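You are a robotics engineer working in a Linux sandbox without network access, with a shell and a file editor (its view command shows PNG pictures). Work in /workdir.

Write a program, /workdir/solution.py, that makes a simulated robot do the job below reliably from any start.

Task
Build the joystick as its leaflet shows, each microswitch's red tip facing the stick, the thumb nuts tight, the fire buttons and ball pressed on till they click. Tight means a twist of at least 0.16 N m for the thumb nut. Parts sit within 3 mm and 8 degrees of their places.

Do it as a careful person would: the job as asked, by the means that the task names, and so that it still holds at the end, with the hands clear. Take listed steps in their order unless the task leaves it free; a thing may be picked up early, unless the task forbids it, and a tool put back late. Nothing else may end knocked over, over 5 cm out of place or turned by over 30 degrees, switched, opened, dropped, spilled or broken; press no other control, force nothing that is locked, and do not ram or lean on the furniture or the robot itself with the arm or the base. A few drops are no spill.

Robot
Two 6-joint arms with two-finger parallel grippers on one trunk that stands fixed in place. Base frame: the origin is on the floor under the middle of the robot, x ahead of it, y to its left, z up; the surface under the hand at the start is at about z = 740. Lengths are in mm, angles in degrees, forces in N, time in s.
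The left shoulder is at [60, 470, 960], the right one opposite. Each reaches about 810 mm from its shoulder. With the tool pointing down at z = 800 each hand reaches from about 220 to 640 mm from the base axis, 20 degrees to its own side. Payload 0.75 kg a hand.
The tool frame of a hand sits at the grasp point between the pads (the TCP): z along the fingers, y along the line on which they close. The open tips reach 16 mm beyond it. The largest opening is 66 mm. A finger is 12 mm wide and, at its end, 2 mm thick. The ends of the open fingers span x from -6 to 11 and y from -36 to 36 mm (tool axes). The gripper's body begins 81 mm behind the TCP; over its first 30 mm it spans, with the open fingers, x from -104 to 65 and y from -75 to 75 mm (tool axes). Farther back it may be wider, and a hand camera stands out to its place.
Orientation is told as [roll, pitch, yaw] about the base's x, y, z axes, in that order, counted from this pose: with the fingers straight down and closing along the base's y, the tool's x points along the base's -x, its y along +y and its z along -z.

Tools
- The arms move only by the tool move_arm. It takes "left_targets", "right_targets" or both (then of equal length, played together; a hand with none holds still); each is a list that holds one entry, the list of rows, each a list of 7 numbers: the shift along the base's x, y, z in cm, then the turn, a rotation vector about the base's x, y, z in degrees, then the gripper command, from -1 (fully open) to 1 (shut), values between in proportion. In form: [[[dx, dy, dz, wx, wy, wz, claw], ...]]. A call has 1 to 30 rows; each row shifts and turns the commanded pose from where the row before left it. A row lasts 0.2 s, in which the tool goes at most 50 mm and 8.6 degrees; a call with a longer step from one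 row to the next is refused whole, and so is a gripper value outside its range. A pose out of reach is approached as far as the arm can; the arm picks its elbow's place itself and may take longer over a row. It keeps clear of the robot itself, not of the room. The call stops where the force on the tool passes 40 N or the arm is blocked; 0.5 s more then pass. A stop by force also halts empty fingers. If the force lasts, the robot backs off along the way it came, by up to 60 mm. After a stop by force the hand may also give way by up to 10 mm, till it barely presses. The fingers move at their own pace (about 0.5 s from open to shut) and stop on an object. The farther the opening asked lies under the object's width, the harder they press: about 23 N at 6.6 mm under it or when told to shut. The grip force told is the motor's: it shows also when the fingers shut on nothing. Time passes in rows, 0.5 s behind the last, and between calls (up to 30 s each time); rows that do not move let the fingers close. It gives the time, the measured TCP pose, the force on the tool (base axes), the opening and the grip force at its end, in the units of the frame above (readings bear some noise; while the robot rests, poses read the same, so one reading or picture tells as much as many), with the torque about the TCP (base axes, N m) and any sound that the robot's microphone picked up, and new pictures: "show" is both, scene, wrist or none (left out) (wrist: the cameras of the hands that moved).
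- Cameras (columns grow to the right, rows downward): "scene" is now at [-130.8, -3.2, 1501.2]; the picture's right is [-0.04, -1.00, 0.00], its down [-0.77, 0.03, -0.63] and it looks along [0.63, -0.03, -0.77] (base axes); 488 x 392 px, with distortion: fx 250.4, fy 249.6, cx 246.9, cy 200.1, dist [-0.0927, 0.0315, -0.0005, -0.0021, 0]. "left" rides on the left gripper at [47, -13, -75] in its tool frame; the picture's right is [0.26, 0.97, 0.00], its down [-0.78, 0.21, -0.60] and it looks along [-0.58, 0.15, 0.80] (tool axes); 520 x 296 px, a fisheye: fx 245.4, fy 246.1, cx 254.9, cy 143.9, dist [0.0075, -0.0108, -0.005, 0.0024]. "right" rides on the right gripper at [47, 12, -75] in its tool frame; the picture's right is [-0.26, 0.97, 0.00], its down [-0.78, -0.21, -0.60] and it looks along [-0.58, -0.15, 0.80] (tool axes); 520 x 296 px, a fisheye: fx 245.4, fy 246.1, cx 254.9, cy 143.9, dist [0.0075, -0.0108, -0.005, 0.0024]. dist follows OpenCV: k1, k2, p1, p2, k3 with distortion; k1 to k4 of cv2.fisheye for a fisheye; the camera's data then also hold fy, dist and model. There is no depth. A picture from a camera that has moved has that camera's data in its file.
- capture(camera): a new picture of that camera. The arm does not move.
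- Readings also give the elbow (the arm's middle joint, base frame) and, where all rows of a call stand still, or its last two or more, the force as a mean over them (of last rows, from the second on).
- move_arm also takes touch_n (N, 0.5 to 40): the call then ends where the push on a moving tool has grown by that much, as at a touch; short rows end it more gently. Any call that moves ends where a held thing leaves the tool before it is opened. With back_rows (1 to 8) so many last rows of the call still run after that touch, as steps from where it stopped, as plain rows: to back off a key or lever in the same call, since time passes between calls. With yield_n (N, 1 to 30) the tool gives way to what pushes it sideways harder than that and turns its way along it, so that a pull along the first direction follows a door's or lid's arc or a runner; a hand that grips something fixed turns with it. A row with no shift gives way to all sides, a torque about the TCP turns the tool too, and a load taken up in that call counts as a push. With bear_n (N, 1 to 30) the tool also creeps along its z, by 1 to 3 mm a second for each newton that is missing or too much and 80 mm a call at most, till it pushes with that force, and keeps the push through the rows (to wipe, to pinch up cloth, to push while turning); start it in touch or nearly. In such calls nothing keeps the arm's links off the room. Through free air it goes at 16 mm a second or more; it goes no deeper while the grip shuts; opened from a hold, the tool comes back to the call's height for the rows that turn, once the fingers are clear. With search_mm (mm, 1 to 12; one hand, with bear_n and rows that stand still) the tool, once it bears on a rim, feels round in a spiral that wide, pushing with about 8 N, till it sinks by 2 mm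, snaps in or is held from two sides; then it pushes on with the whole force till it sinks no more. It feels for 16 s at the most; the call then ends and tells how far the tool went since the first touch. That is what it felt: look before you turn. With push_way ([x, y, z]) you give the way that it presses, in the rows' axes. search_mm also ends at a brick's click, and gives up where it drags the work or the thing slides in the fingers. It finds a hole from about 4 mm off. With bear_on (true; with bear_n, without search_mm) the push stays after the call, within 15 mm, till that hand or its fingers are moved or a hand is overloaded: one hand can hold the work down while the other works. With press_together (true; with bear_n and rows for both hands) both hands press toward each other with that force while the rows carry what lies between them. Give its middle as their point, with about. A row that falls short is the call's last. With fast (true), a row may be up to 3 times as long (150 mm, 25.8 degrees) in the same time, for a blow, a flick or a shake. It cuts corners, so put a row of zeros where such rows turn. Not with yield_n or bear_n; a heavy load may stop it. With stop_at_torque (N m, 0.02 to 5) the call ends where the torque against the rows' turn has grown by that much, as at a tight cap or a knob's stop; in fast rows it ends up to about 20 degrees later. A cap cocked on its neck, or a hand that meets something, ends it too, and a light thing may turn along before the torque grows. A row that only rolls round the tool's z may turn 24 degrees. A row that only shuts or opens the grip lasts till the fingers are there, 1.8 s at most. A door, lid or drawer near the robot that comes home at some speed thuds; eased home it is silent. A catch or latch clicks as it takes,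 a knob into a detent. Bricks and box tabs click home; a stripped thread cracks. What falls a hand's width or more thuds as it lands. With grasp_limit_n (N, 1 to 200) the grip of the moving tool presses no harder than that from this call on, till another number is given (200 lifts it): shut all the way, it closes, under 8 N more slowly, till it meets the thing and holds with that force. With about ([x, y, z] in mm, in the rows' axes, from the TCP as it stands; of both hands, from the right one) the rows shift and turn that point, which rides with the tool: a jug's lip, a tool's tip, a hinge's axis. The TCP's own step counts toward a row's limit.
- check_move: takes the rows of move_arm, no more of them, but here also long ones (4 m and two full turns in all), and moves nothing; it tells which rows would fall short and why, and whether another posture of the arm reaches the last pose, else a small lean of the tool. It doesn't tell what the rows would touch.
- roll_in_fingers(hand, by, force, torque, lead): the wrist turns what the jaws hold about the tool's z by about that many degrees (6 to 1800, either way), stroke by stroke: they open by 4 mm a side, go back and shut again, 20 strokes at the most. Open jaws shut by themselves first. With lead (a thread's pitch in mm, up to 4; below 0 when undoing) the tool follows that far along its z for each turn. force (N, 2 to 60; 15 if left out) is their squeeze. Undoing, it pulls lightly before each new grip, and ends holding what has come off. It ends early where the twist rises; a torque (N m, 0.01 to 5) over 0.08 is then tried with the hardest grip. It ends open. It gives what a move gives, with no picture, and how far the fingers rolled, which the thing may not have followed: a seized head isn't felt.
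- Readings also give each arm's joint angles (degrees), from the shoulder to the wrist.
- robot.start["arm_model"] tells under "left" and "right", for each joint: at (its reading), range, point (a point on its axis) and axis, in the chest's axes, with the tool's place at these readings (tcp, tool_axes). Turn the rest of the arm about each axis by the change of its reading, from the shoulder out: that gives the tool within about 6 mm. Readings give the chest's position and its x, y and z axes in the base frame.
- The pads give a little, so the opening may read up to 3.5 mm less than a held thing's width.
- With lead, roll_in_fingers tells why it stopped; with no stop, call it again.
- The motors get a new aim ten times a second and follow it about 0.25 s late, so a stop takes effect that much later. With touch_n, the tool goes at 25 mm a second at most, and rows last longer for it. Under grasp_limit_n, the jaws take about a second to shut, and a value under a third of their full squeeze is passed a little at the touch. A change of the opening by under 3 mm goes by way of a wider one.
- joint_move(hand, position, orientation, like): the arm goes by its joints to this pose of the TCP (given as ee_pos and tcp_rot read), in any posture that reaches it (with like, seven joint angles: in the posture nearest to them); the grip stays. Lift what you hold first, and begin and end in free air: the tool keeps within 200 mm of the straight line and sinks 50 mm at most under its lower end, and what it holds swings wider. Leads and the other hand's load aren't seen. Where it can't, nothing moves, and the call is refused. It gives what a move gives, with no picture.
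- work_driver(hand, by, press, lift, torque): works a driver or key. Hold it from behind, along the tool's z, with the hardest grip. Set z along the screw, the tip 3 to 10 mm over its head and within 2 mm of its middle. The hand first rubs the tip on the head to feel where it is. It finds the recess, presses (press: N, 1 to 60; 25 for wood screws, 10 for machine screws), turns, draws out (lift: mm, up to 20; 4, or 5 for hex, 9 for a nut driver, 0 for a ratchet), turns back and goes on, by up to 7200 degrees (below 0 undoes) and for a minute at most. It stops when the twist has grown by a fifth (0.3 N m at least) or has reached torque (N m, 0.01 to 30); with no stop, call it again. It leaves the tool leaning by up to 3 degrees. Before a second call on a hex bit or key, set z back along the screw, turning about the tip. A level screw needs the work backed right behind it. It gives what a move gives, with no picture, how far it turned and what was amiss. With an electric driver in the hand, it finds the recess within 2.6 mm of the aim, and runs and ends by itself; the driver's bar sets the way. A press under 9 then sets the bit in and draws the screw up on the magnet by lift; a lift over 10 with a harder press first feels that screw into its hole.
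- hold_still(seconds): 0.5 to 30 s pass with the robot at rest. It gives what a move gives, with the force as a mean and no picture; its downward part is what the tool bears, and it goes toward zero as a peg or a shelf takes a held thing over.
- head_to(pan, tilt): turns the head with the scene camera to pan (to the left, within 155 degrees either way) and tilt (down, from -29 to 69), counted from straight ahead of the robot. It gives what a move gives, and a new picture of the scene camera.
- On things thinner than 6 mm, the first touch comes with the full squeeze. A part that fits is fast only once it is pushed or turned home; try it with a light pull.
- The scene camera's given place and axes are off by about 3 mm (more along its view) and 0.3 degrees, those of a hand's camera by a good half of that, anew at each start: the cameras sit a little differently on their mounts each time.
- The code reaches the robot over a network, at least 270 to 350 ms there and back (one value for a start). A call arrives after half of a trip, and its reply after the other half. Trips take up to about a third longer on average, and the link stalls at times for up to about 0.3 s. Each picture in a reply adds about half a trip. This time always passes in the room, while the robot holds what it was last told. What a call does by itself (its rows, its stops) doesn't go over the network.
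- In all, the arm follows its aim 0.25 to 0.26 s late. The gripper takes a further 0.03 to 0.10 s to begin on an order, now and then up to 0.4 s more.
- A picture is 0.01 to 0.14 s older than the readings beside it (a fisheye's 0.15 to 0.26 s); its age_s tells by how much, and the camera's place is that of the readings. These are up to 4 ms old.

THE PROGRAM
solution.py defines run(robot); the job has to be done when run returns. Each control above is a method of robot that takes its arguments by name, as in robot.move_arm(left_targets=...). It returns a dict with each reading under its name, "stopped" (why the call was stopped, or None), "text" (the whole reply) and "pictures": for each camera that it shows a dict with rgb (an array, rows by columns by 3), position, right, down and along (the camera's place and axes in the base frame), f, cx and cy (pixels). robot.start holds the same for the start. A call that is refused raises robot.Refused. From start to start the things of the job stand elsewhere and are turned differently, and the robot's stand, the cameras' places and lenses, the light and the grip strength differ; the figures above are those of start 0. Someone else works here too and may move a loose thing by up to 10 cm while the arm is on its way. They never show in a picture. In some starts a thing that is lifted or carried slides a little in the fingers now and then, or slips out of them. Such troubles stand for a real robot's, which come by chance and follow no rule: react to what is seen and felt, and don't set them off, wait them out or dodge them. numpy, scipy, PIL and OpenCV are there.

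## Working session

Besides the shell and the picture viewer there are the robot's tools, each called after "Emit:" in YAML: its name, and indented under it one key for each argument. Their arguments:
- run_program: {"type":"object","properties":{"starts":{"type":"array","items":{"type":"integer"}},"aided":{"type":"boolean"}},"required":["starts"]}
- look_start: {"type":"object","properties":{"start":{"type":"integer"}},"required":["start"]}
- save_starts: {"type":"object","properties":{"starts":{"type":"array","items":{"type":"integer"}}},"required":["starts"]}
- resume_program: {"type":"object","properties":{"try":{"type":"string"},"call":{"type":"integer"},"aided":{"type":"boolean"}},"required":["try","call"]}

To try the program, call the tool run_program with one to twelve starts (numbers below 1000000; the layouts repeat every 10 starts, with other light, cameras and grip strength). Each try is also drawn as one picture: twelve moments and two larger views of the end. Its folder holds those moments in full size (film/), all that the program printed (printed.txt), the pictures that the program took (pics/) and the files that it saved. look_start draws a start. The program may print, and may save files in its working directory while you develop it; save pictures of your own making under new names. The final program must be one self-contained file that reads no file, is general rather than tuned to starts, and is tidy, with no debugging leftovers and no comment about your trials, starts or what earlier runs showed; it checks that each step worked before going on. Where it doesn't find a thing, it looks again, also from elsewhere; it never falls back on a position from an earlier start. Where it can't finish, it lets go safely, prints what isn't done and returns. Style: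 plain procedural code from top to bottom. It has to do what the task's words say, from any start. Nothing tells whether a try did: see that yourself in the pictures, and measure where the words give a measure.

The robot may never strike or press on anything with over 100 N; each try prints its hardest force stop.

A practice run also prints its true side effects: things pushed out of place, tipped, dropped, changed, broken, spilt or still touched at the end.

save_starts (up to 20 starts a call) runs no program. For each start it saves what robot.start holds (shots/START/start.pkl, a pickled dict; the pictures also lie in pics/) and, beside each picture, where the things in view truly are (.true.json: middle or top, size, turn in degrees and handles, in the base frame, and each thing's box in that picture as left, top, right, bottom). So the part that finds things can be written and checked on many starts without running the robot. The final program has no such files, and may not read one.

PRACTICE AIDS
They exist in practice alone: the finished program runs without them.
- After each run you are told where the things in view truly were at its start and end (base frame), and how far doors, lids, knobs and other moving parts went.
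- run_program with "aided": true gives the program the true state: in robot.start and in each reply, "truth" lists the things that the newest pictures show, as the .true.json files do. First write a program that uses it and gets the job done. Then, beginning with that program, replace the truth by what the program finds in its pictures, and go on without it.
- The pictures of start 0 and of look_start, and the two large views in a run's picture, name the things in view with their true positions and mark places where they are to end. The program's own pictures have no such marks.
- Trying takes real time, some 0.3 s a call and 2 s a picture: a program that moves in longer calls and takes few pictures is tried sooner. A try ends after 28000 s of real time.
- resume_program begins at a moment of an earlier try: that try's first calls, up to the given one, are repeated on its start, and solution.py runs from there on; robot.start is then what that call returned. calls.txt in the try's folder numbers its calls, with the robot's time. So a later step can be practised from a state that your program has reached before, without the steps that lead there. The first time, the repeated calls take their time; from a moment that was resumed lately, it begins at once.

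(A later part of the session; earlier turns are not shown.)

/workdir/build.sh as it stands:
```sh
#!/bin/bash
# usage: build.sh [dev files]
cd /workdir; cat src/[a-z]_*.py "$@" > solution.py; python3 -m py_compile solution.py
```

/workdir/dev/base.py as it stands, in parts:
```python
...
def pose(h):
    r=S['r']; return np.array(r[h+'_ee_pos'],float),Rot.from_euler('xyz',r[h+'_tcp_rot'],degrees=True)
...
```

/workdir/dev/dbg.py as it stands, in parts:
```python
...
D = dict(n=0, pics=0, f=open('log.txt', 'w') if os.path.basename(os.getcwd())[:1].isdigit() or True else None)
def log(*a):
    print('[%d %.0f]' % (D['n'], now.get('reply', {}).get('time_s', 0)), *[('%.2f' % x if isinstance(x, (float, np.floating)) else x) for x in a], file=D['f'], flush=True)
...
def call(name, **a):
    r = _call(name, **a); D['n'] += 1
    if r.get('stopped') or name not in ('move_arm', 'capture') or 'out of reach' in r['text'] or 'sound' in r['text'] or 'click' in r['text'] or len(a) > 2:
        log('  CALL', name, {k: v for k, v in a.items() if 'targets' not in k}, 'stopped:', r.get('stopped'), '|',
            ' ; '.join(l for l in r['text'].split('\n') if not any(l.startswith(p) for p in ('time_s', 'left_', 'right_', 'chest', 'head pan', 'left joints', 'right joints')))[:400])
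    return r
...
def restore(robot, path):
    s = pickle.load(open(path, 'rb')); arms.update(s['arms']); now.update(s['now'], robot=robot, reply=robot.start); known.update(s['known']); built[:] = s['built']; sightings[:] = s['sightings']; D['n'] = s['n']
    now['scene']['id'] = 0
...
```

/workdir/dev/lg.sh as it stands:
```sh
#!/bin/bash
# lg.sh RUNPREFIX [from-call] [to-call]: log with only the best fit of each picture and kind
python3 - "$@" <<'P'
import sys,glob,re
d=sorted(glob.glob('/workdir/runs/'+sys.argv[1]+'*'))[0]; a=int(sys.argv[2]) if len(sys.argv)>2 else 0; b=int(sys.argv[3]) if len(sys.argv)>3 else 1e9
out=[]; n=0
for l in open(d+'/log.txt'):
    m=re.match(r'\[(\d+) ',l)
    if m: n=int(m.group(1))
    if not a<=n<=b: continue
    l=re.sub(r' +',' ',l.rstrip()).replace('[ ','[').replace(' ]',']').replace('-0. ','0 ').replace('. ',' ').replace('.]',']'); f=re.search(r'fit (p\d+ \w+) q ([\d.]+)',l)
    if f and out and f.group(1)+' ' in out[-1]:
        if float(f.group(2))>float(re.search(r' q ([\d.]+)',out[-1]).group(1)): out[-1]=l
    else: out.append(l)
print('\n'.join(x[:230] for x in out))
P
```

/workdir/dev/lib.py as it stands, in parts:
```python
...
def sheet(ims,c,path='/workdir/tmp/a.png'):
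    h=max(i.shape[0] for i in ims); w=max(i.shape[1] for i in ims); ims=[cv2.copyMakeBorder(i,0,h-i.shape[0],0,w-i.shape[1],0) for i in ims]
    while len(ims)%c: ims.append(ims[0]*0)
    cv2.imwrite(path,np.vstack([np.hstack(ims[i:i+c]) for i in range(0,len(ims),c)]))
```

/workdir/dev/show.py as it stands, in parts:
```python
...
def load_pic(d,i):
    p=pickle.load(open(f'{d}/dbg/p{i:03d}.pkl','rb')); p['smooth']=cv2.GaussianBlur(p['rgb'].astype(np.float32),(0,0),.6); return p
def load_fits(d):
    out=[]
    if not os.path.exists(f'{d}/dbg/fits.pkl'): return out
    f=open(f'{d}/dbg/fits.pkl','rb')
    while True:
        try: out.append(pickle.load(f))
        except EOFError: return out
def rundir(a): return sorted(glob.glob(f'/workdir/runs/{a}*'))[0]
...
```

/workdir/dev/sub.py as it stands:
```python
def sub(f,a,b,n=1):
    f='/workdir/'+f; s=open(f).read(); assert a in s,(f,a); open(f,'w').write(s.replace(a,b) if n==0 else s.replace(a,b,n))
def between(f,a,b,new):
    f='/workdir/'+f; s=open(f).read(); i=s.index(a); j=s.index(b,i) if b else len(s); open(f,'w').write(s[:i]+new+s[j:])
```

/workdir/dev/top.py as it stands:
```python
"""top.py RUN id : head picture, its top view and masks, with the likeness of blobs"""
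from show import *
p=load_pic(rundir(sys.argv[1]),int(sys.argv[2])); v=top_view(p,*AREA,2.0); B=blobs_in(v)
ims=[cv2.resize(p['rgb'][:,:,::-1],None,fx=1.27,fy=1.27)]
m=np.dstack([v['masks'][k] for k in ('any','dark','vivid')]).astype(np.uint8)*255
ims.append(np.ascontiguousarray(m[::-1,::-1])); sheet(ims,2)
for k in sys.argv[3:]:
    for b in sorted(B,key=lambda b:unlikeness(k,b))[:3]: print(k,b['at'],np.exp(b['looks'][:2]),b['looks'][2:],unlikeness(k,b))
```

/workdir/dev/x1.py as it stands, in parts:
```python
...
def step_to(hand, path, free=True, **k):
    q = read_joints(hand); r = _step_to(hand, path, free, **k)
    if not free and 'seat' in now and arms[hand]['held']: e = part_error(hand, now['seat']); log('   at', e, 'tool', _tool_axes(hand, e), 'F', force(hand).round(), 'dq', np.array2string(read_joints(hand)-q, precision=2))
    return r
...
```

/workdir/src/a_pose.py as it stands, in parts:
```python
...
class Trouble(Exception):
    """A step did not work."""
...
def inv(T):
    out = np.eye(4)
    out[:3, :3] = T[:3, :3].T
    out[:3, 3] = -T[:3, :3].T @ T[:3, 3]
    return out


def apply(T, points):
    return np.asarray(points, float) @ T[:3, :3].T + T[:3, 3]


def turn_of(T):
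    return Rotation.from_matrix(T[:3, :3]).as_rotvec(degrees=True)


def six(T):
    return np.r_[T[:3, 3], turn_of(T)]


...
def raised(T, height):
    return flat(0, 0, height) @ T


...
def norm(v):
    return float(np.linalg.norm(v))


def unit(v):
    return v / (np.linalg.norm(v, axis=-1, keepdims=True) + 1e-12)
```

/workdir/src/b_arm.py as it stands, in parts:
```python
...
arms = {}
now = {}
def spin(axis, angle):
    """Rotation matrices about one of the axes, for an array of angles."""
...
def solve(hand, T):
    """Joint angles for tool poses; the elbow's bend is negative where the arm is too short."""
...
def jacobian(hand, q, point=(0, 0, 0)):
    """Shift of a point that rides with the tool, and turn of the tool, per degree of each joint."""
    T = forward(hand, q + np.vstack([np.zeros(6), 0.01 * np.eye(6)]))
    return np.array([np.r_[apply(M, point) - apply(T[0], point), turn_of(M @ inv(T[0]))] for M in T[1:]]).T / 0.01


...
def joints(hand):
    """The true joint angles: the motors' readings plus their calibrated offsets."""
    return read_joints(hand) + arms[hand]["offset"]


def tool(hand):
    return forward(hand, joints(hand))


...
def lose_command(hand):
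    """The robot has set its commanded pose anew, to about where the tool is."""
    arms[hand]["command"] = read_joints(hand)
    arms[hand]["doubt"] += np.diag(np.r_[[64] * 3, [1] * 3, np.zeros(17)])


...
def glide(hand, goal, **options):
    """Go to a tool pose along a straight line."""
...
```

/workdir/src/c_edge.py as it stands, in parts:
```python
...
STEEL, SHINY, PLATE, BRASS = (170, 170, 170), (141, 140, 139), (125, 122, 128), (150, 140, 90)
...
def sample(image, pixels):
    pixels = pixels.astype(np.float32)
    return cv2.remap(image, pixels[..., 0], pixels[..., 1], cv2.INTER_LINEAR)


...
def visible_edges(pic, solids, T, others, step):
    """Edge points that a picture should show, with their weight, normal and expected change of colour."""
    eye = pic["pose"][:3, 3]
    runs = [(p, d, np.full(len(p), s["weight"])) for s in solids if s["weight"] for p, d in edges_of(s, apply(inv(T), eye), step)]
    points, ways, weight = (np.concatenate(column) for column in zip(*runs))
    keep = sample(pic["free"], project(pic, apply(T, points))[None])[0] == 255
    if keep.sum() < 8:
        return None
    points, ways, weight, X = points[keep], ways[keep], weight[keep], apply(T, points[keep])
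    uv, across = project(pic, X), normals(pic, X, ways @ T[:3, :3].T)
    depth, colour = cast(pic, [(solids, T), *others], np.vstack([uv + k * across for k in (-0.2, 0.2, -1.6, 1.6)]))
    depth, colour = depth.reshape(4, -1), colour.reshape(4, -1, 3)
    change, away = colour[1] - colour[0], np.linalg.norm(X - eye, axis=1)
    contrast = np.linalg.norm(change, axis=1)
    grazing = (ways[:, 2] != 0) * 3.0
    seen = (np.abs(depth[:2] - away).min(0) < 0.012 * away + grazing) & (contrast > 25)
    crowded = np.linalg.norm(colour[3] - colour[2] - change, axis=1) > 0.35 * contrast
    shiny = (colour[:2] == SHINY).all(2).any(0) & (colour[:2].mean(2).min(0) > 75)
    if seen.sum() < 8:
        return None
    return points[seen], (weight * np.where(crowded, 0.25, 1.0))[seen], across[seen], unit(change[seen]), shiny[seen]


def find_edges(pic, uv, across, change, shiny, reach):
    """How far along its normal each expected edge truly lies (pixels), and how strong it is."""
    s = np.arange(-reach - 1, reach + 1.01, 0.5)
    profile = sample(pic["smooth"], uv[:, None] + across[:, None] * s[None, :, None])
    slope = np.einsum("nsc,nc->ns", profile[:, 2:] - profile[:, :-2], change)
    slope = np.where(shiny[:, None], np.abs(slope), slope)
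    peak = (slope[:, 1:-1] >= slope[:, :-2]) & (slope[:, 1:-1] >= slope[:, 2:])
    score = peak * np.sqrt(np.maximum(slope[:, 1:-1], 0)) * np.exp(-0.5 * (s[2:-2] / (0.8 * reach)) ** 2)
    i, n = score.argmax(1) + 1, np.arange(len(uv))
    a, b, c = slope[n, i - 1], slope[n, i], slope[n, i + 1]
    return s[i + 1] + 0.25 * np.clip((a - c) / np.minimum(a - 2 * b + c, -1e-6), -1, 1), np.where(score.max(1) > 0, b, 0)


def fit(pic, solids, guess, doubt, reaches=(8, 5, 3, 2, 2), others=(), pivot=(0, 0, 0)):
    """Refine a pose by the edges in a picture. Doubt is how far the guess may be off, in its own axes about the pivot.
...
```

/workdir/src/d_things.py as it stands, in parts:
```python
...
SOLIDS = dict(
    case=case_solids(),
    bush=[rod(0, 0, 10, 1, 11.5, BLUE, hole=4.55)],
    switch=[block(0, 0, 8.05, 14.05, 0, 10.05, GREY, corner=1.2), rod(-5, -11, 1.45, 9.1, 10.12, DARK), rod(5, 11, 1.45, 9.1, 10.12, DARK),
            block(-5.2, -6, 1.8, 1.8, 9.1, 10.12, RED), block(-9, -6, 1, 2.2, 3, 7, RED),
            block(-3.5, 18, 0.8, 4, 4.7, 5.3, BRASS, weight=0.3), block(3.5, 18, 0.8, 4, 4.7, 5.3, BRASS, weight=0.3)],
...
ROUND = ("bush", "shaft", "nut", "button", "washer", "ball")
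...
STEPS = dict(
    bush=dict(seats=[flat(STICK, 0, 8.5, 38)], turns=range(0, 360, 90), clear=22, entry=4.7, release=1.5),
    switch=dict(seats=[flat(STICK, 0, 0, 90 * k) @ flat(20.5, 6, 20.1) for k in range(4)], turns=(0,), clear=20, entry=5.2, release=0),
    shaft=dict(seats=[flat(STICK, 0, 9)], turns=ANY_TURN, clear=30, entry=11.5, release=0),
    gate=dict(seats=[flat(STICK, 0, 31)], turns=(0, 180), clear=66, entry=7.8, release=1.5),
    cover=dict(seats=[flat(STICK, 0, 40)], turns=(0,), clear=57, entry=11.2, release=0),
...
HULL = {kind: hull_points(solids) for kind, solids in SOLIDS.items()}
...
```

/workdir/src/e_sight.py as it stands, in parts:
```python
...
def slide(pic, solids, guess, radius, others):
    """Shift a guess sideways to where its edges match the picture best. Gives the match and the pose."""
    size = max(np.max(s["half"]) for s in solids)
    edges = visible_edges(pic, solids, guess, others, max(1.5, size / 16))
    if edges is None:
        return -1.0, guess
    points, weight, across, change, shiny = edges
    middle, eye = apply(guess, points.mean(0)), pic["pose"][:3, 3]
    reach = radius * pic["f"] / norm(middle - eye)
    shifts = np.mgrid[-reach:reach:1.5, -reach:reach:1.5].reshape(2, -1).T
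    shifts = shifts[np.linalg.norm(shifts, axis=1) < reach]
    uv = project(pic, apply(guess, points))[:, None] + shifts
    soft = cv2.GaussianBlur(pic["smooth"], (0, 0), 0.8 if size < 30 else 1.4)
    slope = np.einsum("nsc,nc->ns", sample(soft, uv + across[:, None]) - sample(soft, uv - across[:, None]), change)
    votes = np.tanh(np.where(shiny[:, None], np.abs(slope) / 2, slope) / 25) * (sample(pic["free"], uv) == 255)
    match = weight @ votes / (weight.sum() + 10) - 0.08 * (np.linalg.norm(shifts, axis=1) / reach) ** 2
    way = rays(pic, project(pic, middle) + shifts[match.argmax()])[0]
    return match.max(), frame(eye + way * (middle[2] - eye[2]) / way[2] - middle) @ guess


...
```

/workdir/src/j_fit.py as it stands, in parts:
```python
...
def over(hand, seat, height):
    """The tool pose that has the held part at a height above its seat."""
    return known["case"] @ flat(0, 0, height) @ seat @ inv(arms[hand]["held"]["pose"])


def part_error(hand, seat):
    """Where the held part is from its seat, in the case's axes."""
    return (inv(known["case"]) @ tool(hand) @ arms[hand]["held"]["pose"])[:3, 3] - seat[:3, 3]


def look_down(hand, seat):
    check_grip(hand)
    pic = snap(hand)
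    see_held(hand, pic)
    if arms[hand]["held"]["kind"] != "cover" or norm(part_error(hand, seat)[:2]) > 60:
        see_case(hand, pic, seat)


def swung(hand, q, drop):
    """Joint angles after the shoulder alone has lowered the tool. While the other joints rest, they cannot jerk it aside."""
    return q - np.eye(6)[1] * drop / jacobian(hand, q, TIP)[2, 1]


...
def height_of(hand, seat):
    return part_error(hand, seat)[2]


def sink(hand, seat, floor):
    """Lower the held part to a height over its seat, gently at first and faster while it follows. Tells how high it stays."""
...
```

```bash
cd /workdir; ls runs | tail -8; for s in 0 3 8; do echo == $s; dev/lg.sh 028_start$s | grep -E "TAKE|RESULT|TRUE|Trouble|Error|LAY" | cut -c1-130; echo "pecks: $(grep -c lined runs/028_start$s/log.txt)"; done
```

```text
024_start3
025_start3
026_start0
026_start3
026_start8
028_start0
028_start3
028_start8
== 0
[29 84] TAKE left case cost 1.7 tilt 8 at [365.7 150.2 740 0 -120.4] q [-42 -37 72 -10 54 84] to [276.3 -32.6 740 0 -102]
[36 101] LAY [276.3 -32.6 740 0 -102]
[64 184] TAKE left bush cost 1.0 tilt 16 at [506 39.2 740 0 104.9] q [-41 -20 41 -11 56 -141] to [440 60 740 0 60]
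[72 200] LAY [440 60 740 0 60]
[81 222] TAKE left bush cost 0.6 tilt 0 at [439.2 59.7 740 0 33.4] q [-47 -23 45 0 68 -80]
[108 266] RESULT bush 0.54 [-1.1 0.7 3.8 6.7 -2.6 -0]
[108 266] TRUE [([280.0, -13.0, 758.0], 36.0, 26)] [([276.0, -31.0, 765.0], -102.0, 0)]
 while seats: plain(kind, seats); log('TRUE', true_of(kind, known['case'][:3, 3]), true_of('case'))
 raise Trouble(f"there is no way to move the {kind}")
<run_path>.Trouble: there is no way to move the switch
pecks: 1
== 3
[28 79] TAKE right case cost 0.3 tilt 0 at [362.3 -28.9 740 0 123] q [58 -38 74 0 54 115] to [280 -33 740 0 -90]
[37 99] LAY [280 -33 740 0 -90]
[66 188] TAKE left bush cost 4.3 tilt 32 at [587.6 72.2 740 0 180] q [-44 -16 38 30 48 119] to [455 75 740 0 80]
[75 209] LAY [455 75 740 0 80]
[85 238] TAKE left bush cost 0.6 tilt 0 at [454.4 73.8 740 0 179.9] q [-45 -24 47 0 67 135]
 while seats: plain(kind, seats); log('TRUE', true_of(kind, known['case'][:3, 3]), true_of('case'))
 raise Trouble(f"the {arms[hand]['held']['kind']} does not go in")
<run_path>.Trouble: the bush does not go in
pecks: 15
== 8
[28 82] TAKE left case cost 0.9 tilt 8 at [430 135.9 740 0 14.1] q [-42 -45 88 10 43 117] to [280 -33 740 0 -90]
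[35 102] LAY [280 -33 740 0 -90]
[65 196] TAKE left bush cost 0.6 tilt 8 at [593.4 197.2 740 0 116.4] q [-25 -19 38 -6 65 -139] to [560 225 740 0 80]
[74 214] LAY [560 225 740 0 80]
[83 236] TAKE left bush cost 0.6 tilt 0 at [562.1 223.3 740 0 -165.1] q [-26 -24 47 0 67 139]
[114 295] RESULT bush 0.95 [-2.5 0.2 3.4 2.6 22.3 -0.1]
[114 295] TRUE [([286.0, -14.0, 757.0], 125.0, 20)] [([286.0, -32.0, 765.0], -90.0, 0)]
[118 306] TAKE left switch cost 0.0 tilt 0 at [406.7 315.6 740 0 -110] q [-24 -49 101 0 39 -4]
[164 382] RESULT switch 0.77 [0.3 -0.3 0.4 0.1 -0.2 0.1]
[164 382] TRUE [([276.0, 4.0, 765.0], 90.0, 0)] [([286.0, -33.0, 765.0], -90.0, 0), ([522.0, -610.0, 749.0], -90.0, 0)]
[168 394] TAKE left switch cost 0.0 tilt 0 at [489.6 353.3 740 0 -160.5] q [-16 -41 84 0 47 55]
[193 442] RESULT switch 0.86 [0.4 0.8 -0.7 0.6 -0.8 -0.3]
[193 442] TRUE [([267.0, -26.0, 765.0], -180.0, 0)] [([286.0, -33.0, 765.0], -90.0, 0)]
[197 455] TAKE left switch cost 2.9 tilt 24 at [647.4 217.5 740 0 169.8] q [-26 -20 45 9 43 -21] to [560 225 740 0 80]
[206 476] LAY [560 225 740 0 80]
[215 499] TAKE left switch cost 0.0 tilt 0 at [561.9 225.6 740 0 80.4] q [-26 -22 45 0 67 -16]
[357 726] RESULT switch 0.82 [0.2 -0.6 -0.1 -0.5 0.9 -0.3]
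[357 726] TRUE [([296.0, -34.0, 765.0], -90.0, 0)] [([287.0, -33.0, 765.0], -90.0, 0), ([522.0, -610.0, 749.0], -90.0, 0)]
[364 746] TAKE left switch cost 1.3 tilt 0 at [422.2 508.4 740 0 -98] q [6 -51 104 0 37 14]
[387 790] RESULT switch 0.81 [0.3 -0.3 0.1 0.3 -0.4 -0.6]
[387 790] TRUE [([295.0, -34.0, 765.0], -89.0, 0)] [([285.0, -32.0, 765.0], -89.0, 0)]
[389 796] TAKE left shaft cost 0.4 tilt 8 at [643.1 338 748.5 0.1 137.8] q [-11 -24 38 -4 69 -148]
[449 896] RESULT shaft 0.71 [-1 -1.8 6.4 0 -1 -0]
[449 896] TRUE [([284.0, -16.0, 788.0], 151.0, 0)] [([285.0, -32.0, 765.0], -89.0, 0)]
[453 909] TAKE left gate cost 0.3 tilt 8 at [609.6 316.9 758 0 -56.7] q [-14 -26 49 -6 61 46]
[473 952] RESULT gate 0.93 [-0.2 0.2 -0.4 0.3 -0.5 0]
[473 952] TRUE [([285.0, -15.0, 774.0], -89.0, 0)] [([285.0, -32.0, 765.0], -89.0, 0)]
[480 981] TAKE right cover cost 0.5 tilt 16 at [589.1 -175.6 740 0 -92.9] q [33 -23 48 -12 53 -139]
[507 1030] RESULT cover 0.59 [0.7 0.2 0.8 -0.2 0.3 0.1]
[507 1030] TRUE [([286.0, -33.0, 787.0], -89.0, 0)] [([285.0, -32.0, 765.0], -89.0, 0)]
[514 1057] TAKE left nut cost 1.5 tilt 24 at [581.4 99.9 740 0 -41.6] q [-34 -21 46 -4 42 10] to [515 150 740 0 0]
[520 1072] LAY [515 150 740 0 0]
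[529 1094] TAKE left nut cost 0.0 tilt 0 at [513 149 740 0 179.9] q [-36 -24 49 0 66 144]
 raise Trouble(f"the {kind} has slid in the fingers")
<run_path>.Trouble: the nut has slid in the fingers
pecks: 28
```

```bash
cd /workdir && dev/lg.sh 028_start0 85 108 | cut -c1-140; dev/lg.sh 028_start8 88 114 | grep -v "fit p" | cut -c1-140; cd dev; python3 - <<'P'
from show import *
import subprocess
ims=[]
for r in ('028_start0','028_start8'):
    d=rundir(r); n=len(glob.glob(d+'/dbg/p*.pkl')); ids=[i for i in range(20,min(n,45)) if load_pic(d,i)['camera']!='scene' and (80<load_pic(d,i)['n']<=(108 if r[-1]=='0' else 114))]
    for i in ids[-4:]:
        p=load_pic(d,i); im=(255*(p['rgb'][60:220,150:340,::-1]/255.)**.7).astype(np.uint8)[::-1,::-1]; ims.append(cv2.resize(im,None,fx=2,fy=2,interpolation=cv2.INTER_CUBIC))
sheet(ims,4)
P
```

```text
[87 232] settle [1.5 -2 3.1] -> [0 -1 -0.2] 2
[89 236] taken, width 18.90 force [8.4, -9.8, -6.8]
[89 236] SEAT [-18 0 8.5 0 38] 0.54
[91 242] fit p32 bush q 0.84 [280.5 -12.3 769.6 0.2 -64.1] moved [-0.3 0.5 0.5 -0.1 -0.2 0]
[91 242] fit p32 several q 0.81 [276.8 -31.4 740.7 0.3 -101.9] moved [-0.6 0.1 0.7 -0.2 0.2 0.1]
[91 242] [([277.0, -31.0, 765.0], -102.0, 0)] [([618.0, -105.0, 747.0], -92.0, 0)] [-1.6 -0.4 20.3]
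[91 242] CHECKPOINT hover_bush0
[93 244] fit p33 bush q 0.82 [280.9 -12.8 758.3 0.6 -63.7] moved [-0.4 0.6 0.4 -0.3 0 0]
[93 244] fit p33 several q 0.82 [277 -31.5 741.1 0.2 -101.9] moved [0.1 0.2 1.1 -0.2 0.2 0.1]
[101 254] lined [2.2 1.9 10] 8
[102 257] at [-1.1 0.1 3.7] tool [0.8 0.7] F [0 1 4] dq [-0.02 0.57 0.21 0.19 0.12 0]
[103 258] at [-1.8 -0.5 1.9] tool [1.7 0.7] F [-7 16 4] dq [0 0.24 -0.08 -0.01 0.15 0]
[103 258] IN
[108 266] fit p34 several q 0.80 [275.9 -30.8 740.9 0.3 -101.9] moved [-0.5 -1.1 0.9 -0.3 0.1 -0]
[108 266] fit p34 bush q 0.54 [279.8 -12 753.3 7 -64.1] moved [-1.1 0.7 3.8 6.7 -2.6 -0]
[108 266] RESULT bush 0.54 [-1.1 0.7 3.8 6.7 -2.6 -0]
[108 266] CHECKPOINT bush1
[108 266] TRUE [([280.0, -13.0, 758.0], 36.0, 26)] [([276.0, -31.0, 765.0], -102.0, 0)]
[108 266] SURVEY
[89 251] settle [0.3 0 -2.2] -> [-0.5 0.2 -1.3] 2
[92 255] settle [-1.4 0.7 -1.6] -> [0.2 -0.3 -0.3] 2
[94 259] taken, width 18.90 force [7.2, -3.3, -7.0]
[94 259] SEAT [-18 0 8.5 0 38] 0.54
[96 266] [([286.0, -32.0, 765.0], -89.0, 0), ([522.0, -610.0, 749.0], -90.0, 0)] [([593.0, -184.0, 747.0], -92.0, 0)] [-2.3 -2 17.9]
[96 266] CHECKPOINT hover_bush0
[99 271] lined [2.2 1.1 11.4] 1
[100 273] at [1.2 2.2 6.1] tool [-2.3 1] F [-1 3 6] dq [0.07 0.47 0.19 0.21 -0.6 -0.02]
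[101 275] at [0.2 2.4 4.2] tool [-1.6 1.8] F [-7 14 6] dq [0.01 0.22 -0.04 0.14 0.07 -0.05]
[104 279] lined [1.7 1.5 10.1] 1
[105 282] at [-1.1 0.2 2.4] tool [0.7 0.8] F [-4 9 6] dq [0.06 0.78 0.08 -0.16 -0.07 0.14]
[106 283] at [-1 0.3 2.3] tool [0.5 0.9] F [3 -3 13] dq [0.01 0.04 -0.05 0 0.02 0]
[107 285] at [-1 0.3 2.3] tool [0.5 0.9] F [2 -1 13] dq [0 0 0 0 0 0]
[107 285] IN
[108 286] at [-0.9 0.4 2.3] tool [0.5 0.9] F [2 0 12] dq [-0.01 -0.07 0.14 0.03 -0.16 -0.03]
[109 288] at [-0.9 0.4 2.3] tool [0.5 0.9] F [3 -3 13] dq [0 0 0 0 0 0]
[114 295] RESULT bush 0.95 [-2.5 0.2 3.4 2.6 22.3 -0.1]
[114 295] CHECKPOINT bush1
[114 295] TRUE [([286.0, -14.0, 757.0], 125.0, 20)] [([286.0, -32.0, 765.0], -90.0, 0)]
[114 295] SURVEY
```

View /workdir/tmp/a.png

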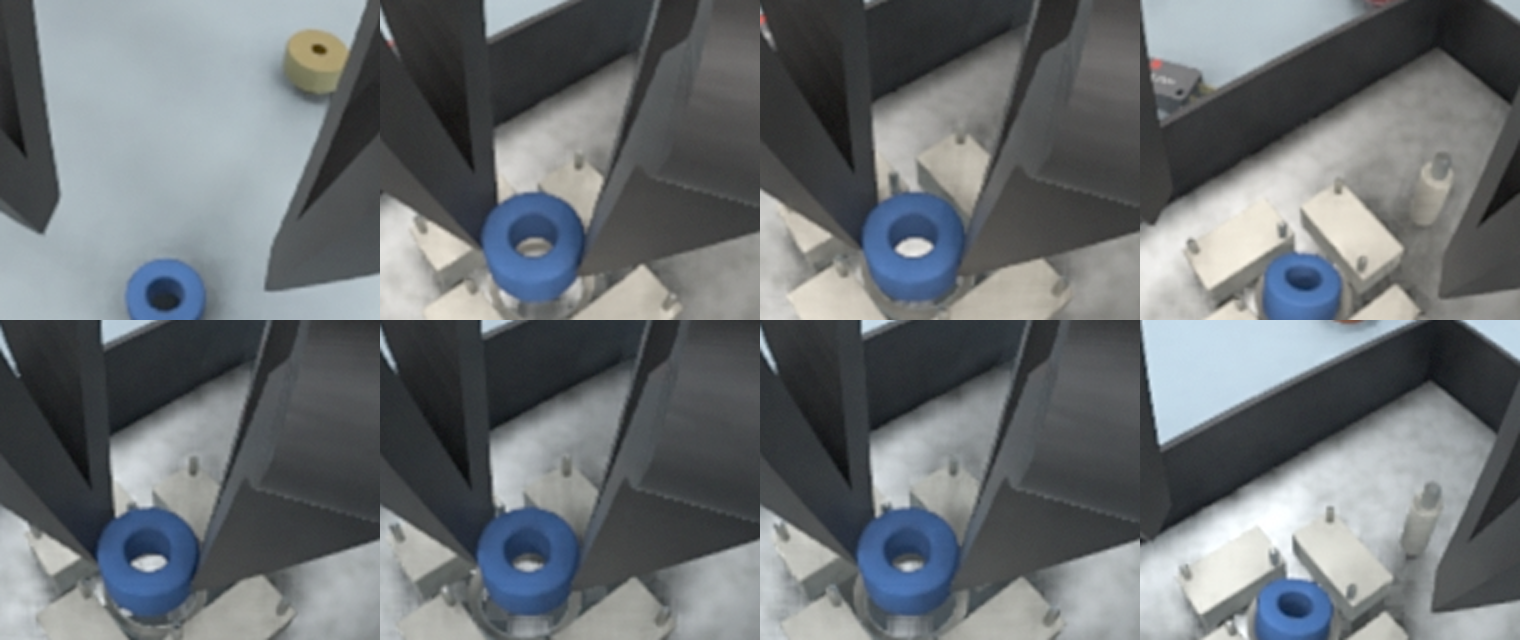

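```bash
cd /workdir && dev/lg.sh 028_start3 93 150 | cut -c1-120 | sed 's/dq.*//' | head -42; echo; dev/lg.sh 028_start8 222 357 | grep -E " at |IN" | sed 's/dq.*//;s/tool.*F/F/' | awk '{printf "%s | ", $0; if (NR%3==0) print ""}' | cut -c1-200
```

```text
[94 257] taken, width 18.50 force [5.3, -6.0, -6.4]
[94 257] SEAT [-18 0 8.5 0 38] 1.12
[96 264] fit p32 bush q 0.79 [275.6 -9.7 769.3 1.5 -51.4] moved [-0.5 0.3 0.5 -0.2 1.3 -0]
[96 264] fit p32 several q 0.77 [280.4 -31.3 740.2 0.3 -89.7] moved [0.2 0.4 0.2 -0.3 0 0.1]
[96 264] [([281.0, -28.0, 765.0], -90.0, 0)] [([653.0, -160.0, 747.0], -88.0, 0)] [-3.4 -4.4 20.1]
[96 264] CHECKPOINT hover_bush0
[98 267] fit p33 bush q 0.80 [282.8 -16.5 757.7 0.3 -52.1] moved [0 0.5 -0.2 -0.1 0.4 -0]
[98 267] fit p33 several q 0.76 [280.1 -31.6 740.2 0.2 -89.7] moved [0.2 -0.3 0.2 -0.2 0 0]
[106 277] lined [1.5 0.8 9.3] 8
[107 279] at [0.3 1.6 6.5] tool [-1.3 1.1] F [-2 3 4] 
[108 280] at [0.3 1.7 6.5] tool [-1.3 1.1] F [-4 6 8] 
[110 283] fit p34 bush q 0.79 [281.5 -14.7 759.5 0.4 -51.5] moved [0 0 -0.3 0.7 0.9 -0]
[110 283] fit p34 several q 0.78 [280 -31.6 740.3 0.3 -89.6] moved [0 -0.1 0.3 -0.3 0.1 0]
[118 293] lined [4 2.4 15.3] 8
[119 296] at [1.8 2.3 7.4] tool [-2.8 0.7] F [-4 11 6] 
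[120 298] at [1.6 3.3 6.2] tool [-3.3 1.6] F [-7 16 6] 
[122 301] fit p35 bush q 0.79 [282.4 -17 758.3 0.7 -51.5] moved [0 0.4 -0.2 -0.2 0.4 -0]
[122 301] fit p35 several q 0.74 [280 -31.6 740.2 0.3 -89.6] moved [0 0 0.2 -0.3 0.1 0]
[130 311] lined [2.3 1 9.9] 8
[131 313] at [0.8 0.4 7.5] tool [-0.9 -0.2] F [-1 6 6] 
[132 315] at [0.7 0 6.8] tool [-0.6 -0.4] F [1 -3 9] 
[134 318] fit p36 bush q 0.75 [279.1 -13.7 759 0.4 -51.9] moved [-0.1 0 0.3 -0.1 0.2 -0]
[134 318] fit p36 several q 0.78 [280.1 -32.3 740.1 0.2 -89.6] moved [0.7 0.1 0.1 -0.2 0 0]
[141 327] lined [1.5 1.2 11.5] 7
[142 329] at [-1.3 -0.5 4.1] tool [1.3 0.4] F [-3 6 4] 
[143 330] at [-1.4 -0.5 3.8] tool [1.4 0.4] F [1 -3 4] 
[145 333] fit p37 bush q 0.80 [281.8 -16.4 759.2 0.7 -51.4] moved [0 -0.1 -0.3 -0.2 0.6 -0]
[145 333] fit p37 several q 0.75 [280.4 -32.7 740.4 0.3 -89.6] moved [0.5 0.3 0.4 -0.3 0 -0]

[225 525] CHECKPOINT hover_switch2 | [230 534] at [0.1 0.9 5] F [-7 12 6]  | [231 535] at [0.5 1.2 5.1] F [-9 18 7]  | 
[234 542] at [0.3 0.6 5] F [-4 7 5]  | [235 543] at [0.3 0.6 5] F [-3 4 8]  | [246 559] at [-2.6 -1.9 5.1] F [-1 3 5]  | 
[247 560] at [-3 -2 5] F [-6 13 4]  | [258 577] at [-0.7 0.6 5.1] F [-1 4 6]  | [259 578] at [-0.6 0.6 5.1] F [-7 12 6]  | 
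[263 585] at [0.2 0.8 5.1] F [-2 6 4]  | [264 586] at [0.2 0.9 5] F [2 -3 9]  | [268 593] at [0 1.1 5] F [-2 4 5]  | 
[269 595] at [0.1 1.1 5] F [-3 8 5]  | [279 610] at [-0.1 -0.1 5.2] F [0 1 3]  | [280 611] at [0.1 0 4.8] F [2 -6 4]  | 
[285 620] at [-1.4 -0.8 5] F [-6 12 4]  | [286 621] at [-1.1 -0.6 4.9] F [4 -9 8]  | [297 637] at [-1.6 0.8 4.8] F [-8 17 3]  | 
[298 638] at [-1.5 0.8 4.6] F [4 -8 8]  | [309 654] at [-1 1.6 4.8] F [1 -1 7]  | [310 656] at [-0.9 1.7 4.7] F [6 -13 10]  | 
[321 672] at [-1 -1.7 4.7] F [-7 14 3]  | [322 673] at [-0.9 -1.7 4.5] F [2 -3 5]  | [329 684] at [-1.1 0.7 4.9] F [4 -10 10]  | 
[330 686] at [-1.6 0.5 4.9] F [-8 17 6]  | [341 702] at [1.8 -0.8 5.1] F [-3 5 8]  | [342 703] at [1.9 -0.8 5.1] F [-1 2 8]  | 
[350 716] at [-0.2 -1.4 4.6] F [-3 7 4]  | [351 717] at [1 -1 3.7] F [2 -6 5]  | [352 719] at [0.6 -0.5 -0.3] F [-9 20 3]  | 
[352 719] IN | [357 726] CHECKPOINT switch3 | 
```

```bash
cd /workdir/dev
python3 - <<'P'
from sub import *
f='src/j_fit.py'
between(f,'def line_up','def height_of','''def wrist_turns(hand, q, error):
    """The turns of the wrist's joints that, with a swing of the shoulder, shift and yaw the held part as wanted."""
    point = arms[hand]["held"]["pose"][:3, 3]
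    return np.r_[0, 0, 0, np.linalg.solve(jacobian(hand, q, point)[np.ix_([0, 1, 2, 5], [1, 3, 4, 5])], error)[1:]]


def amends(hand, goal):
    point, T = arms[hand]["held"]["pose"][:3, 3], tool(hand)
    yaw = 0 if arms[hand]["held"]["kind"] in ROUND else turn_of(goal @ inv(T))[2]
    return wrist_turns(hand, joints(hand), np.r_[apply(goal, point) - apply(T, point), yaw])


def line_up(hand, goal):
    """Turn the wrist's joints till a swing of the shoulder would bring the held part to where it is in the goal pose."""
    for _ in range(3):
        change = amends(hand, goal)
        change *= np.abs(change) > [1, 1, 1, 0.17, 0.15, 0.5]
        if change.any():
            step_to(hand, joints(hand) + change)


''')
between(f,'SPOTS = ',None,'''def rub(hand, seat, radius, push):
    """Slide the held part round in a spiral about its seat's middle, bearing on it lightly."""
    size = np.abs(HULL[arms[hand]["held"]["kind"]][:, :2]).max()
    middle = swung(hand, joints(hand) + amends(hand, over(hand, seat, height_of(hand, seat))), push)
    grown = np.sqrt(np.linspace(0.02, 1, 26))
    spiral = [np.r_[radius * k * spin(2, 1080 * k)[:2, 0], 0, 25 / size * k * np.sin(i * 1.1)] for i, k in enumerate(grown)]
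    step_to(hand, [middle + wrist_turns(hand, middle, offset) for offset in spiral] + [middle], free=False)


def enter(hand, seat, entry, depth):
    """Feel about the seat's middle till the held part goes in by some depth."""
    for radius in (1.2, 1.6, 2.2, 1.2, 1.8, 2.6, 1.4, 2.0):
        for _ in range(2):
            step_to(hand, swung(hand, solve(hand, over(hand, seat, entry)), -5.5), pace=0.2)
            look_down(hand, seat)
            if norm(part_error(hand, seat)[:2]) < 5 and 2 < height_of(hand, seat) - entry < 10:
                break
        line_up(hand, over(hand, seat, entry))
        step_to(hand, swung(hand, joints(hand), height_of(hand, seat) - entry + 2), pace=0.1, free=False)
        for push in (2.5, 3.0):
            if height_of(hand, seat) > entry - 1.5:
                rub(hand, seat, radius, push)
        if height_of(hand, seat) < entry - 1.2 and sink(hand, seat, entry - depth - 1) < entry - depth:
            return
    raise Trouble(f"the {arms[hand]['held']['kind']} does not go in")
''')
P
cat > r7.py <<'P'
def run(robot):
    try:
        restore(robot, '/workdir/runs/028_start8/cp_hover_switch2.pkl'); hand, seat = now['hand'], now['seat']; entry = STEPS['switch']['entry']
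        for i in range(6):
            n = D['n']; enter(hand, seat, entry, 2.3); log('DONE', D['n'] - n); glide(hand, raised(tool(hand), 14), pace=.15); look_down(hand, seat); log('TILT', six(inv(arms[hand]['held']['gripped']) @ arms[hand]['held']['pose']))
        for i in range(4):
            step_to(hand, swung(hand, solve(hand, over(hand, seat, entry)), -5.5), pace=0.2); look_down(hand, seat); line_up(hand, over(hand, seat, entry))
            step_to(hand, swung(hand, joints(hand), height_of(hand, seat) - entry + 1), pace=0.1, free=False)
            call('move_arm', **{hand + '_targets': [[[0, 0, 0, 0, 0, 0, 1]] * 5]}, bear_n=3, search_mm=3); lose_command(hand); log('DONE', part_error(hand, seat))
            glide(hand, raised(tool(hand), 14), pace=.15); look_down(hand, seat); log('TILT', six(inv(arms[hand]['held']['gripped']) @ arms[hand]['held']['pose']))
    except Exception as e: log(traceback.format_exc())
P
cd ..; ./build.sh dev/dbg.py dev/x1.py dev/r7.py
```

```text
(no output)
```

Emit:
resume_program:
  try: "028_start8"
  call: 225

```text
start 8: the program ran to its end; ended at 702 s after 66 calls; force stops 0; side effects: js switch0 is still touched; picture: runs/029_start8/film.png
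truly, at the start (base frame, mm): joystick case middle [430.0, 142.0, 765.0], turned 15.0 degrees; centring bush middle [591.0, 205.0, 746.0], turned 50.0 degrees; microswitch middle [646.0, 222.0, 745.0], turned 170.0 degrees; microswitch middle [487.0, 357.0, 745.0], turned -160.0 degrees; microswitch middle [407.0, 321.0, 745.0], turned -109.0 degrees; microswitch middle [419.0, 514.0, 745.0], turned -97.0 degrees; stick shaft middle [640.0, 346.0, 788.0], turned -56.0 degrees; gate plate middle [607.0, 324.0, 761.0], turned -56.0 degrees; joystick cover middle [593.0, -184.0, 747.0], turned -92.0 degrees; dust washer middle [449.0, -224.0, 745.0], turned -133.0 degrees; thumb nut middle [538.0, -27.0, 747.0], turned -54.0 degrees; fire button middle [403.0, -129.0, 754.0], turned 141.0 degrees; thumb nut middle [582.0, 107.0, 747.0], turned -131.0 degrees; fire button middle [375.0, 26.0, 754.0], turned 135.0 degrees; ball top middle [469.0, -141.0, 756.0], turned -98.0 degrees; eight keycap middle [480.0, -318.0, 746.0], turned -105.0 degrees
truly, at the end (base frame, mm): joystick case middle [286.0, -28.0, 765.0], turned -91.0 degrees; centring bush middle [285.0, -9.0, 754.0], turned 124.0 degrees; microswitch middle [299.0, -29.0, 782.0], turned -91.0 degrees; microswitch middle [266.0, -20.0, 765.0], turned 179.0 degrees; microswitch middle [276.0, 9.0, 765.0], turned 89.0 degrees; stick shaft middle [640.0, 346.0, 788.0], turned -56.0 degrees; gate plate middle [607.0, 324.0, 761.0], turned -56.0 degrees; joystick cover middle [593.0, -184.0, 747.0], turned -92.0 degrees; dust washer middle [449.0, -224.0, 745.0], turned -133.0 degrees; fire button middle [403.0, -129.0, 754.0], turned 141.0 degrees; fire button middle [375.0, 26.0, 754.0], turned 135.0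 degrees; ball top middle [469.0, -141.0, 756.0], turned -98.0 degrees; four keycap middle [481.0, -480.0, 746.0], turned -85.0 degrees; five keycap middle [483.0, -427.0, 746.0], turned -65.0 degrees; plus keycap middle [483.0, -372.0, 746.0], turned -68.0 degrees; equals keycap middle [539.0, -477.0, 746.0], turned -77.0 degrees
```

```bash
cd /workdir && R=$(ls runs | tail -1); echo $R; dev/lg.sh $R | grep -E " at |DONE|TILT|CALL|Error|Trouble" | sed 's/dq.*//;s/tool.*F/F/;s/^\[[0-9]* [0-9]*\]//' | tr '\n' '|' | sed 's/TILT[^|]*|/&\n/g' | cut -c1-700
```

```text
029_start8
 at [-0.3 -0.3 2] F [-8 17 3] | DONE 6| TILT [1 0 0.1 0.2 0.1 1.5]|
 at [0.6 -0.3 5.9] F [-2 2 3] | at [-0.1 -0.9 3.4] F [-8 17 2] | at [0.1 -0.8 0.6] F [-5 8 4] | DONE 5| TILT [1.2 -0.1 0 0.2 0 1.7]|
 at [-0.5 -0.4 4.8] F [-5 9 3] | at [-0.2 -0.7 1.6] F [-4 9 1] | DONE 6| TILT [-0.1 -0.1 0 0 0 0]|
 at [-0.3 0.2 4.8] F [-1 4 4] | at [-0.5 -0.9 0.8] F [-6 12 3] | DONE 4| TILT [-0.1 0 0 0.2 0 0.4]|
 at [1.2 0.4 4.8] F [-1 3 3] | at [0.1 -1 1.6] F [-8 14 2] | DONE 4| TILT [-0.1 -0.1 0 0.1 0 0.3]|
 at [0 -0.3 3.7] F [-8 16 2] | at [0.5 -0.2 -0.3] F [1 -3 5] | DONE 5| TILT [-0.2 -0.1 0 0 0 0.7]|
 at [1.2 0 6.7] F [1 -1 3] | CALL move_arm {'bear_n': 3, 'search_mm': 3} stopped: stopped in row 5 (left hand): it sank and bears again, or is held from two sides; the commanded pose is now the measured one | the left tool went since the first touch| DONE [0.9 -0.2 -1.2]| TILT [-0.1 -0.2 0 0 0.1 1]|
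 at [-0.3 -1.2 4.8] F [-5 12 5] | CALL move_arm {'bear_n': 3, 'search_mm': 3} stopped: None | the left tool went since the first touch: [2.7, -4.8, 0.6]| DONE [5 2 -0.4]| TILT [-0.3 -1.3 0.1 0.2 -0.1 -1.4]|
 at [-0.4 -1 5.4] F [-6 12 4] | CALL move_arm {'bear_n': 3, 'search_mm': 3} stopped: None | the left tool went since the first touch: [0.1, 3.4, 0.0]| DONE [-2.6 -0.6 -0.8]| glide(hand, raised(tool(hand), 14), pace=.15); look_down(hand, seat); log('TILT', six(inv(arms[hand]['held']['gripped']) @ arms[hand]['held']['pose']))|
 raise Trouble("the case is not where it was")|<run_path>.Trouble: the case is not where it was|
```

```bash
cd /workdir && dev/lg.sh 028_start8 529 | cut -c1-150 | grep -v -E "File|~|\^" | tail -22; cd dev; n=$(ls ../runs/028_start8/dbg/p*.pkl | wc -l); python3 show.py 028_start8 $((n-3)) $((n-2)) $n -s 2.6 -c 3 -r 150,60,340,220 -both
```

```text
[529 1094] fit p106 nut q 0.51 [513 149 740.2 0 179.9] moved [-2.1 0.9 0.2 0 0 -0.1]
[529 1094] TAKE left nut cost 0.0 tilt 0 at [513 149 740 0 179.9] q [-36 -24 49 0 66 144]
[532 1106] fit p107 nut q 0.61 [511.5 148.4 739.7 0 180] moved [0 0.2 -0.3 0 0 0]
[533 1107] settle [0.1 -0.5 1] -> [0.1 -0.5 1] 0
[535 1111] settle [1 0.4 1.1] -> [0.2 1 -0.8] 1
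[537 1115] taken, width 22.60 force [7.2, -5.6, -6.5]
[537 1115] SEAT [-79 0 44 0 0] 0.00
[539 1121] fit p108 nut q 0.44 [278.8 42.7 803.6 10.5 -89.1] moved [3 -1.8 -0.9 -8.2 -6 0.1]
[539 1121] fit p108 several q 0.65 [284.5 -36.4 740.3 0.8 -89.4] moved [0 2.1 0.3 0.7 0.4 0.1]
[539 1121] [([285.0, -32.0, 765.0], -89.0, 0), ([522.0, -610.0, 749.0], -90.0, 0)] [([286.0, -33.0, 787.0], -89.0, 0)] [-2.5 -2.1 19.7]
[539 1121] CHECKPOINT hover_nut0
[541 1124] fit p109 nut q 0.35 [283.2 41.4 794.8 1.1 -89.5] moved [0.9 0.1 -0.2 -0.3 0.5 0]
[541 1124] Traceback (most recent call last):
 nut(list(STEPS['nut']['seats']))
 enter(hand, seat, STEPS['nut']['entry'], 1.0); sink(hand, seat, 0); checkpoint('nut_on'); snap(hand); log(true_of('nut', known['case'][:3, 3]))
 look_down(hand, seat)
 see_held(hand, pic)
 raise Trouble(f"the {kind} has slid in the fingers")
<run_path>.Trouble: the nut has slid in the fingers
```

View /workdir/tmp/a.png

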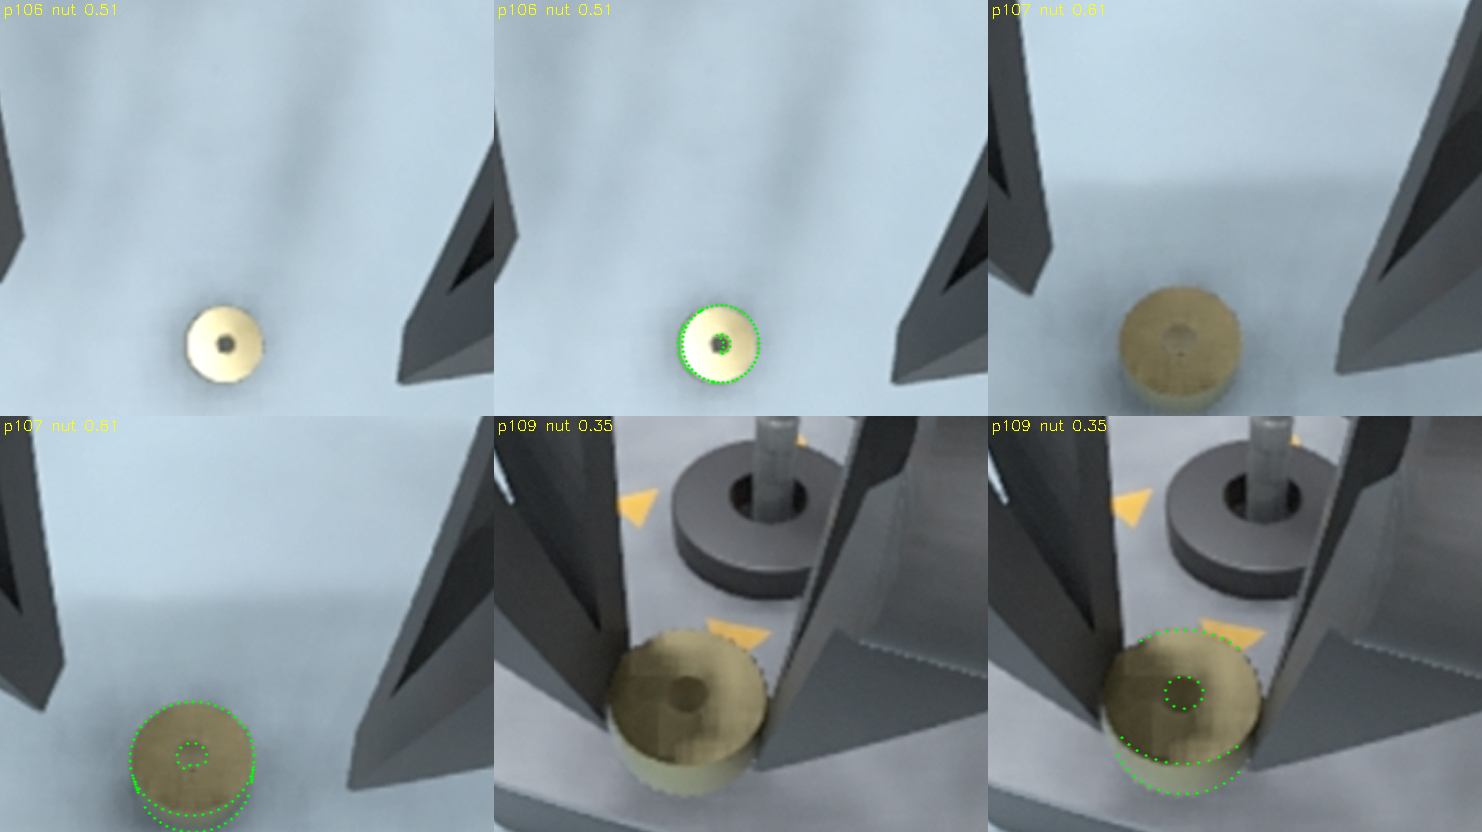

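```bash
cd /workdir/dev && python3 - <<'P'
from sub import *
f='src/c_edge.py'
sub(f,'''    shiny = (colour[:2] == SHINY).all(2).any(0) & (colour[:2].mean(2).min(0) > 75)
''','''    shiny = (colour[:2] == SHINY).all(2).any(0) & (colour[:2].mean(2).min(0) > 75)
    shiny |= np.isclose(unit(colour[:2]) @ unit(np.array(BRASS)), 1).any(0)
''')
sub(f,'''    slope = np.einsum("nsc,nc->ns", profile[:, 2:] - profile[:, :-2], change)
    slope = np.where(shiny[:, None], np.abs(slope), slope)
''','''    slope = contrasts(profile[:, 2:] - profile[:, :-2], change, shiny)
''')
sub(f,'def find_edges(','''def contrasts(steps, change, shiny):
    """How well steps of colour match the expected change; on shiny metal any step does."""
    return np.where(shiny[:, None], np.linalg.norm(steps, axis=2), np.einsum("nsc,nc->ns", steps, change))


def find_edges(''')
f='src/e_sight.py'
sub(f,'''    slope = np.einsum("nsc,nc->ns", sample(soft, uv + across[:, None]) - sample(soft, uv - across[:, None]), change)
    votes = np.tanh(np.where(shiny[:, None], np.abs(slope) / 2, slope) / 25) *''','''    slope = contrasts(sample(soft, uv + across[:, None]) - sample(soft, uv - across[:, None]), change, shiny)
    votes = np.tanh(slope / np.where(shiny[:, None], 50, 25)) *''')
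P
cat > refit.py <<'P'
"""refit.py KIND RUN... : redo the logged fits of a kind with the present code"""
from show import *
for r in sys.argv[2:]:
  for d in sorted(glob.glob(f'/workdir/runs/{r}*')):
    seen=set()
    for f in load_fits(d):
        if f['kind']!=sys.argv[1] or (f['id'],f['doubt']) in seen: continue
        seen.add((f['id'],f['doubt'])); p=load_pic(d,f['id']); T,q,_=fit(p,SOLIDS[f['kind']],f['guess'],f['doubt'],*f['a'],**f['k'])
        print(d[-10:],f['id'],f['doubt'][:3],'%.2f -> %.2f'%(f['q'],q),six(inv(f['guess'])@T).round(1))
P
python3 refit.py nut 028_start8 026_start0 026_start3
```

```text
028_start8 102 (8, 8, 0.5) 0.30 -> 0.35 [-0.4 -1.4 -0.   0.   0.   0. ]
028_start8 103 (8, 8, 0.5) 0.55 -> 0.92 [ 0.9 -1.  -0.4 -0.   0.   0.2]
028_start8 104 (4, 4, 0.4) 0.72 -> 0.92 [ 0.9  0.3 -0.6 -0.1  0.3  0. ]
028_start8 106 (8, 8, 0.5) 0.51 -> 0.89 [-1.7  1.5 -0.5  0.  -0.   0.2]
028_start8 107 (4, 4, 0.4) 0.61 -> 0.76 [ 0.2  0.3 -0.4 -0.   0.1  0. ]
028_start8 108 (1.5, 1.5, 0.4) 0.35 -> 0.81 [ 0.8  0.4 -0.3 -0.3  1.   0. ]
028_start8 108 (3, 3, 2) 0.44 -> 0.81 [ 0.5  0.4 -0.4 -0.2  1.9  0. ]
028_start8 109 (1.5, 1.5, 0.4) 0.35 -> 0.82 [ 0.5  0.4 -0.1 -0.2  1.4  0. ]
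028_start8 109 (3, 3, 2) 0.35 -> 0.84 [-0.9  0.2  0.   0.1  2.3  0. ]
026_start0 35 (8, 8, 0.5) 0.18 -> 0.18 [ 0.5 -1.  -0.  -0.  -0.   0. ]
026_start0 36 (8, 8, 0.5) 0.49 -> 0.91 [-1.9 -0.  -0.4  0.  -0.   0.1]
026_start0 37 (4, 4, 0.5) 0.80 -> 0.95 [ 0.3  0.6 -0.6 -0.2 -0.   0. ]
026_start0 38 (4, 4, 0.5) 0.90 -> 0.96 [-0.3 -0.4 -0.4  0.1 -0.2  0. ]
026_start0 39 (4, 4, 0.5) 0.12 -> 0.28 [ 0.2 -2.3 -0.   0.  -0.   0. ]
026_start3 35 (8, 8, 0.5) 0.83 -> 0.94 [-0.5  0.1 -0.5  0.  -0.1  0.2]
026_start3 36 (4, 4, 0.5) 0.89 -> 0.96 [ 0.4  0.3 -0.6  0.  -0.   0. ]
026_start3 37 (4, 4, 0.5) 0.65 -> 0.83 [-0.1 -0.7 -0.5  0.2 -0.1  0. ]
026_start3 38 (4, 4, 0.5) 0.17 -> 0.31 [ 2.5 -3.6  0.  -0.  -0.   0. ]
```

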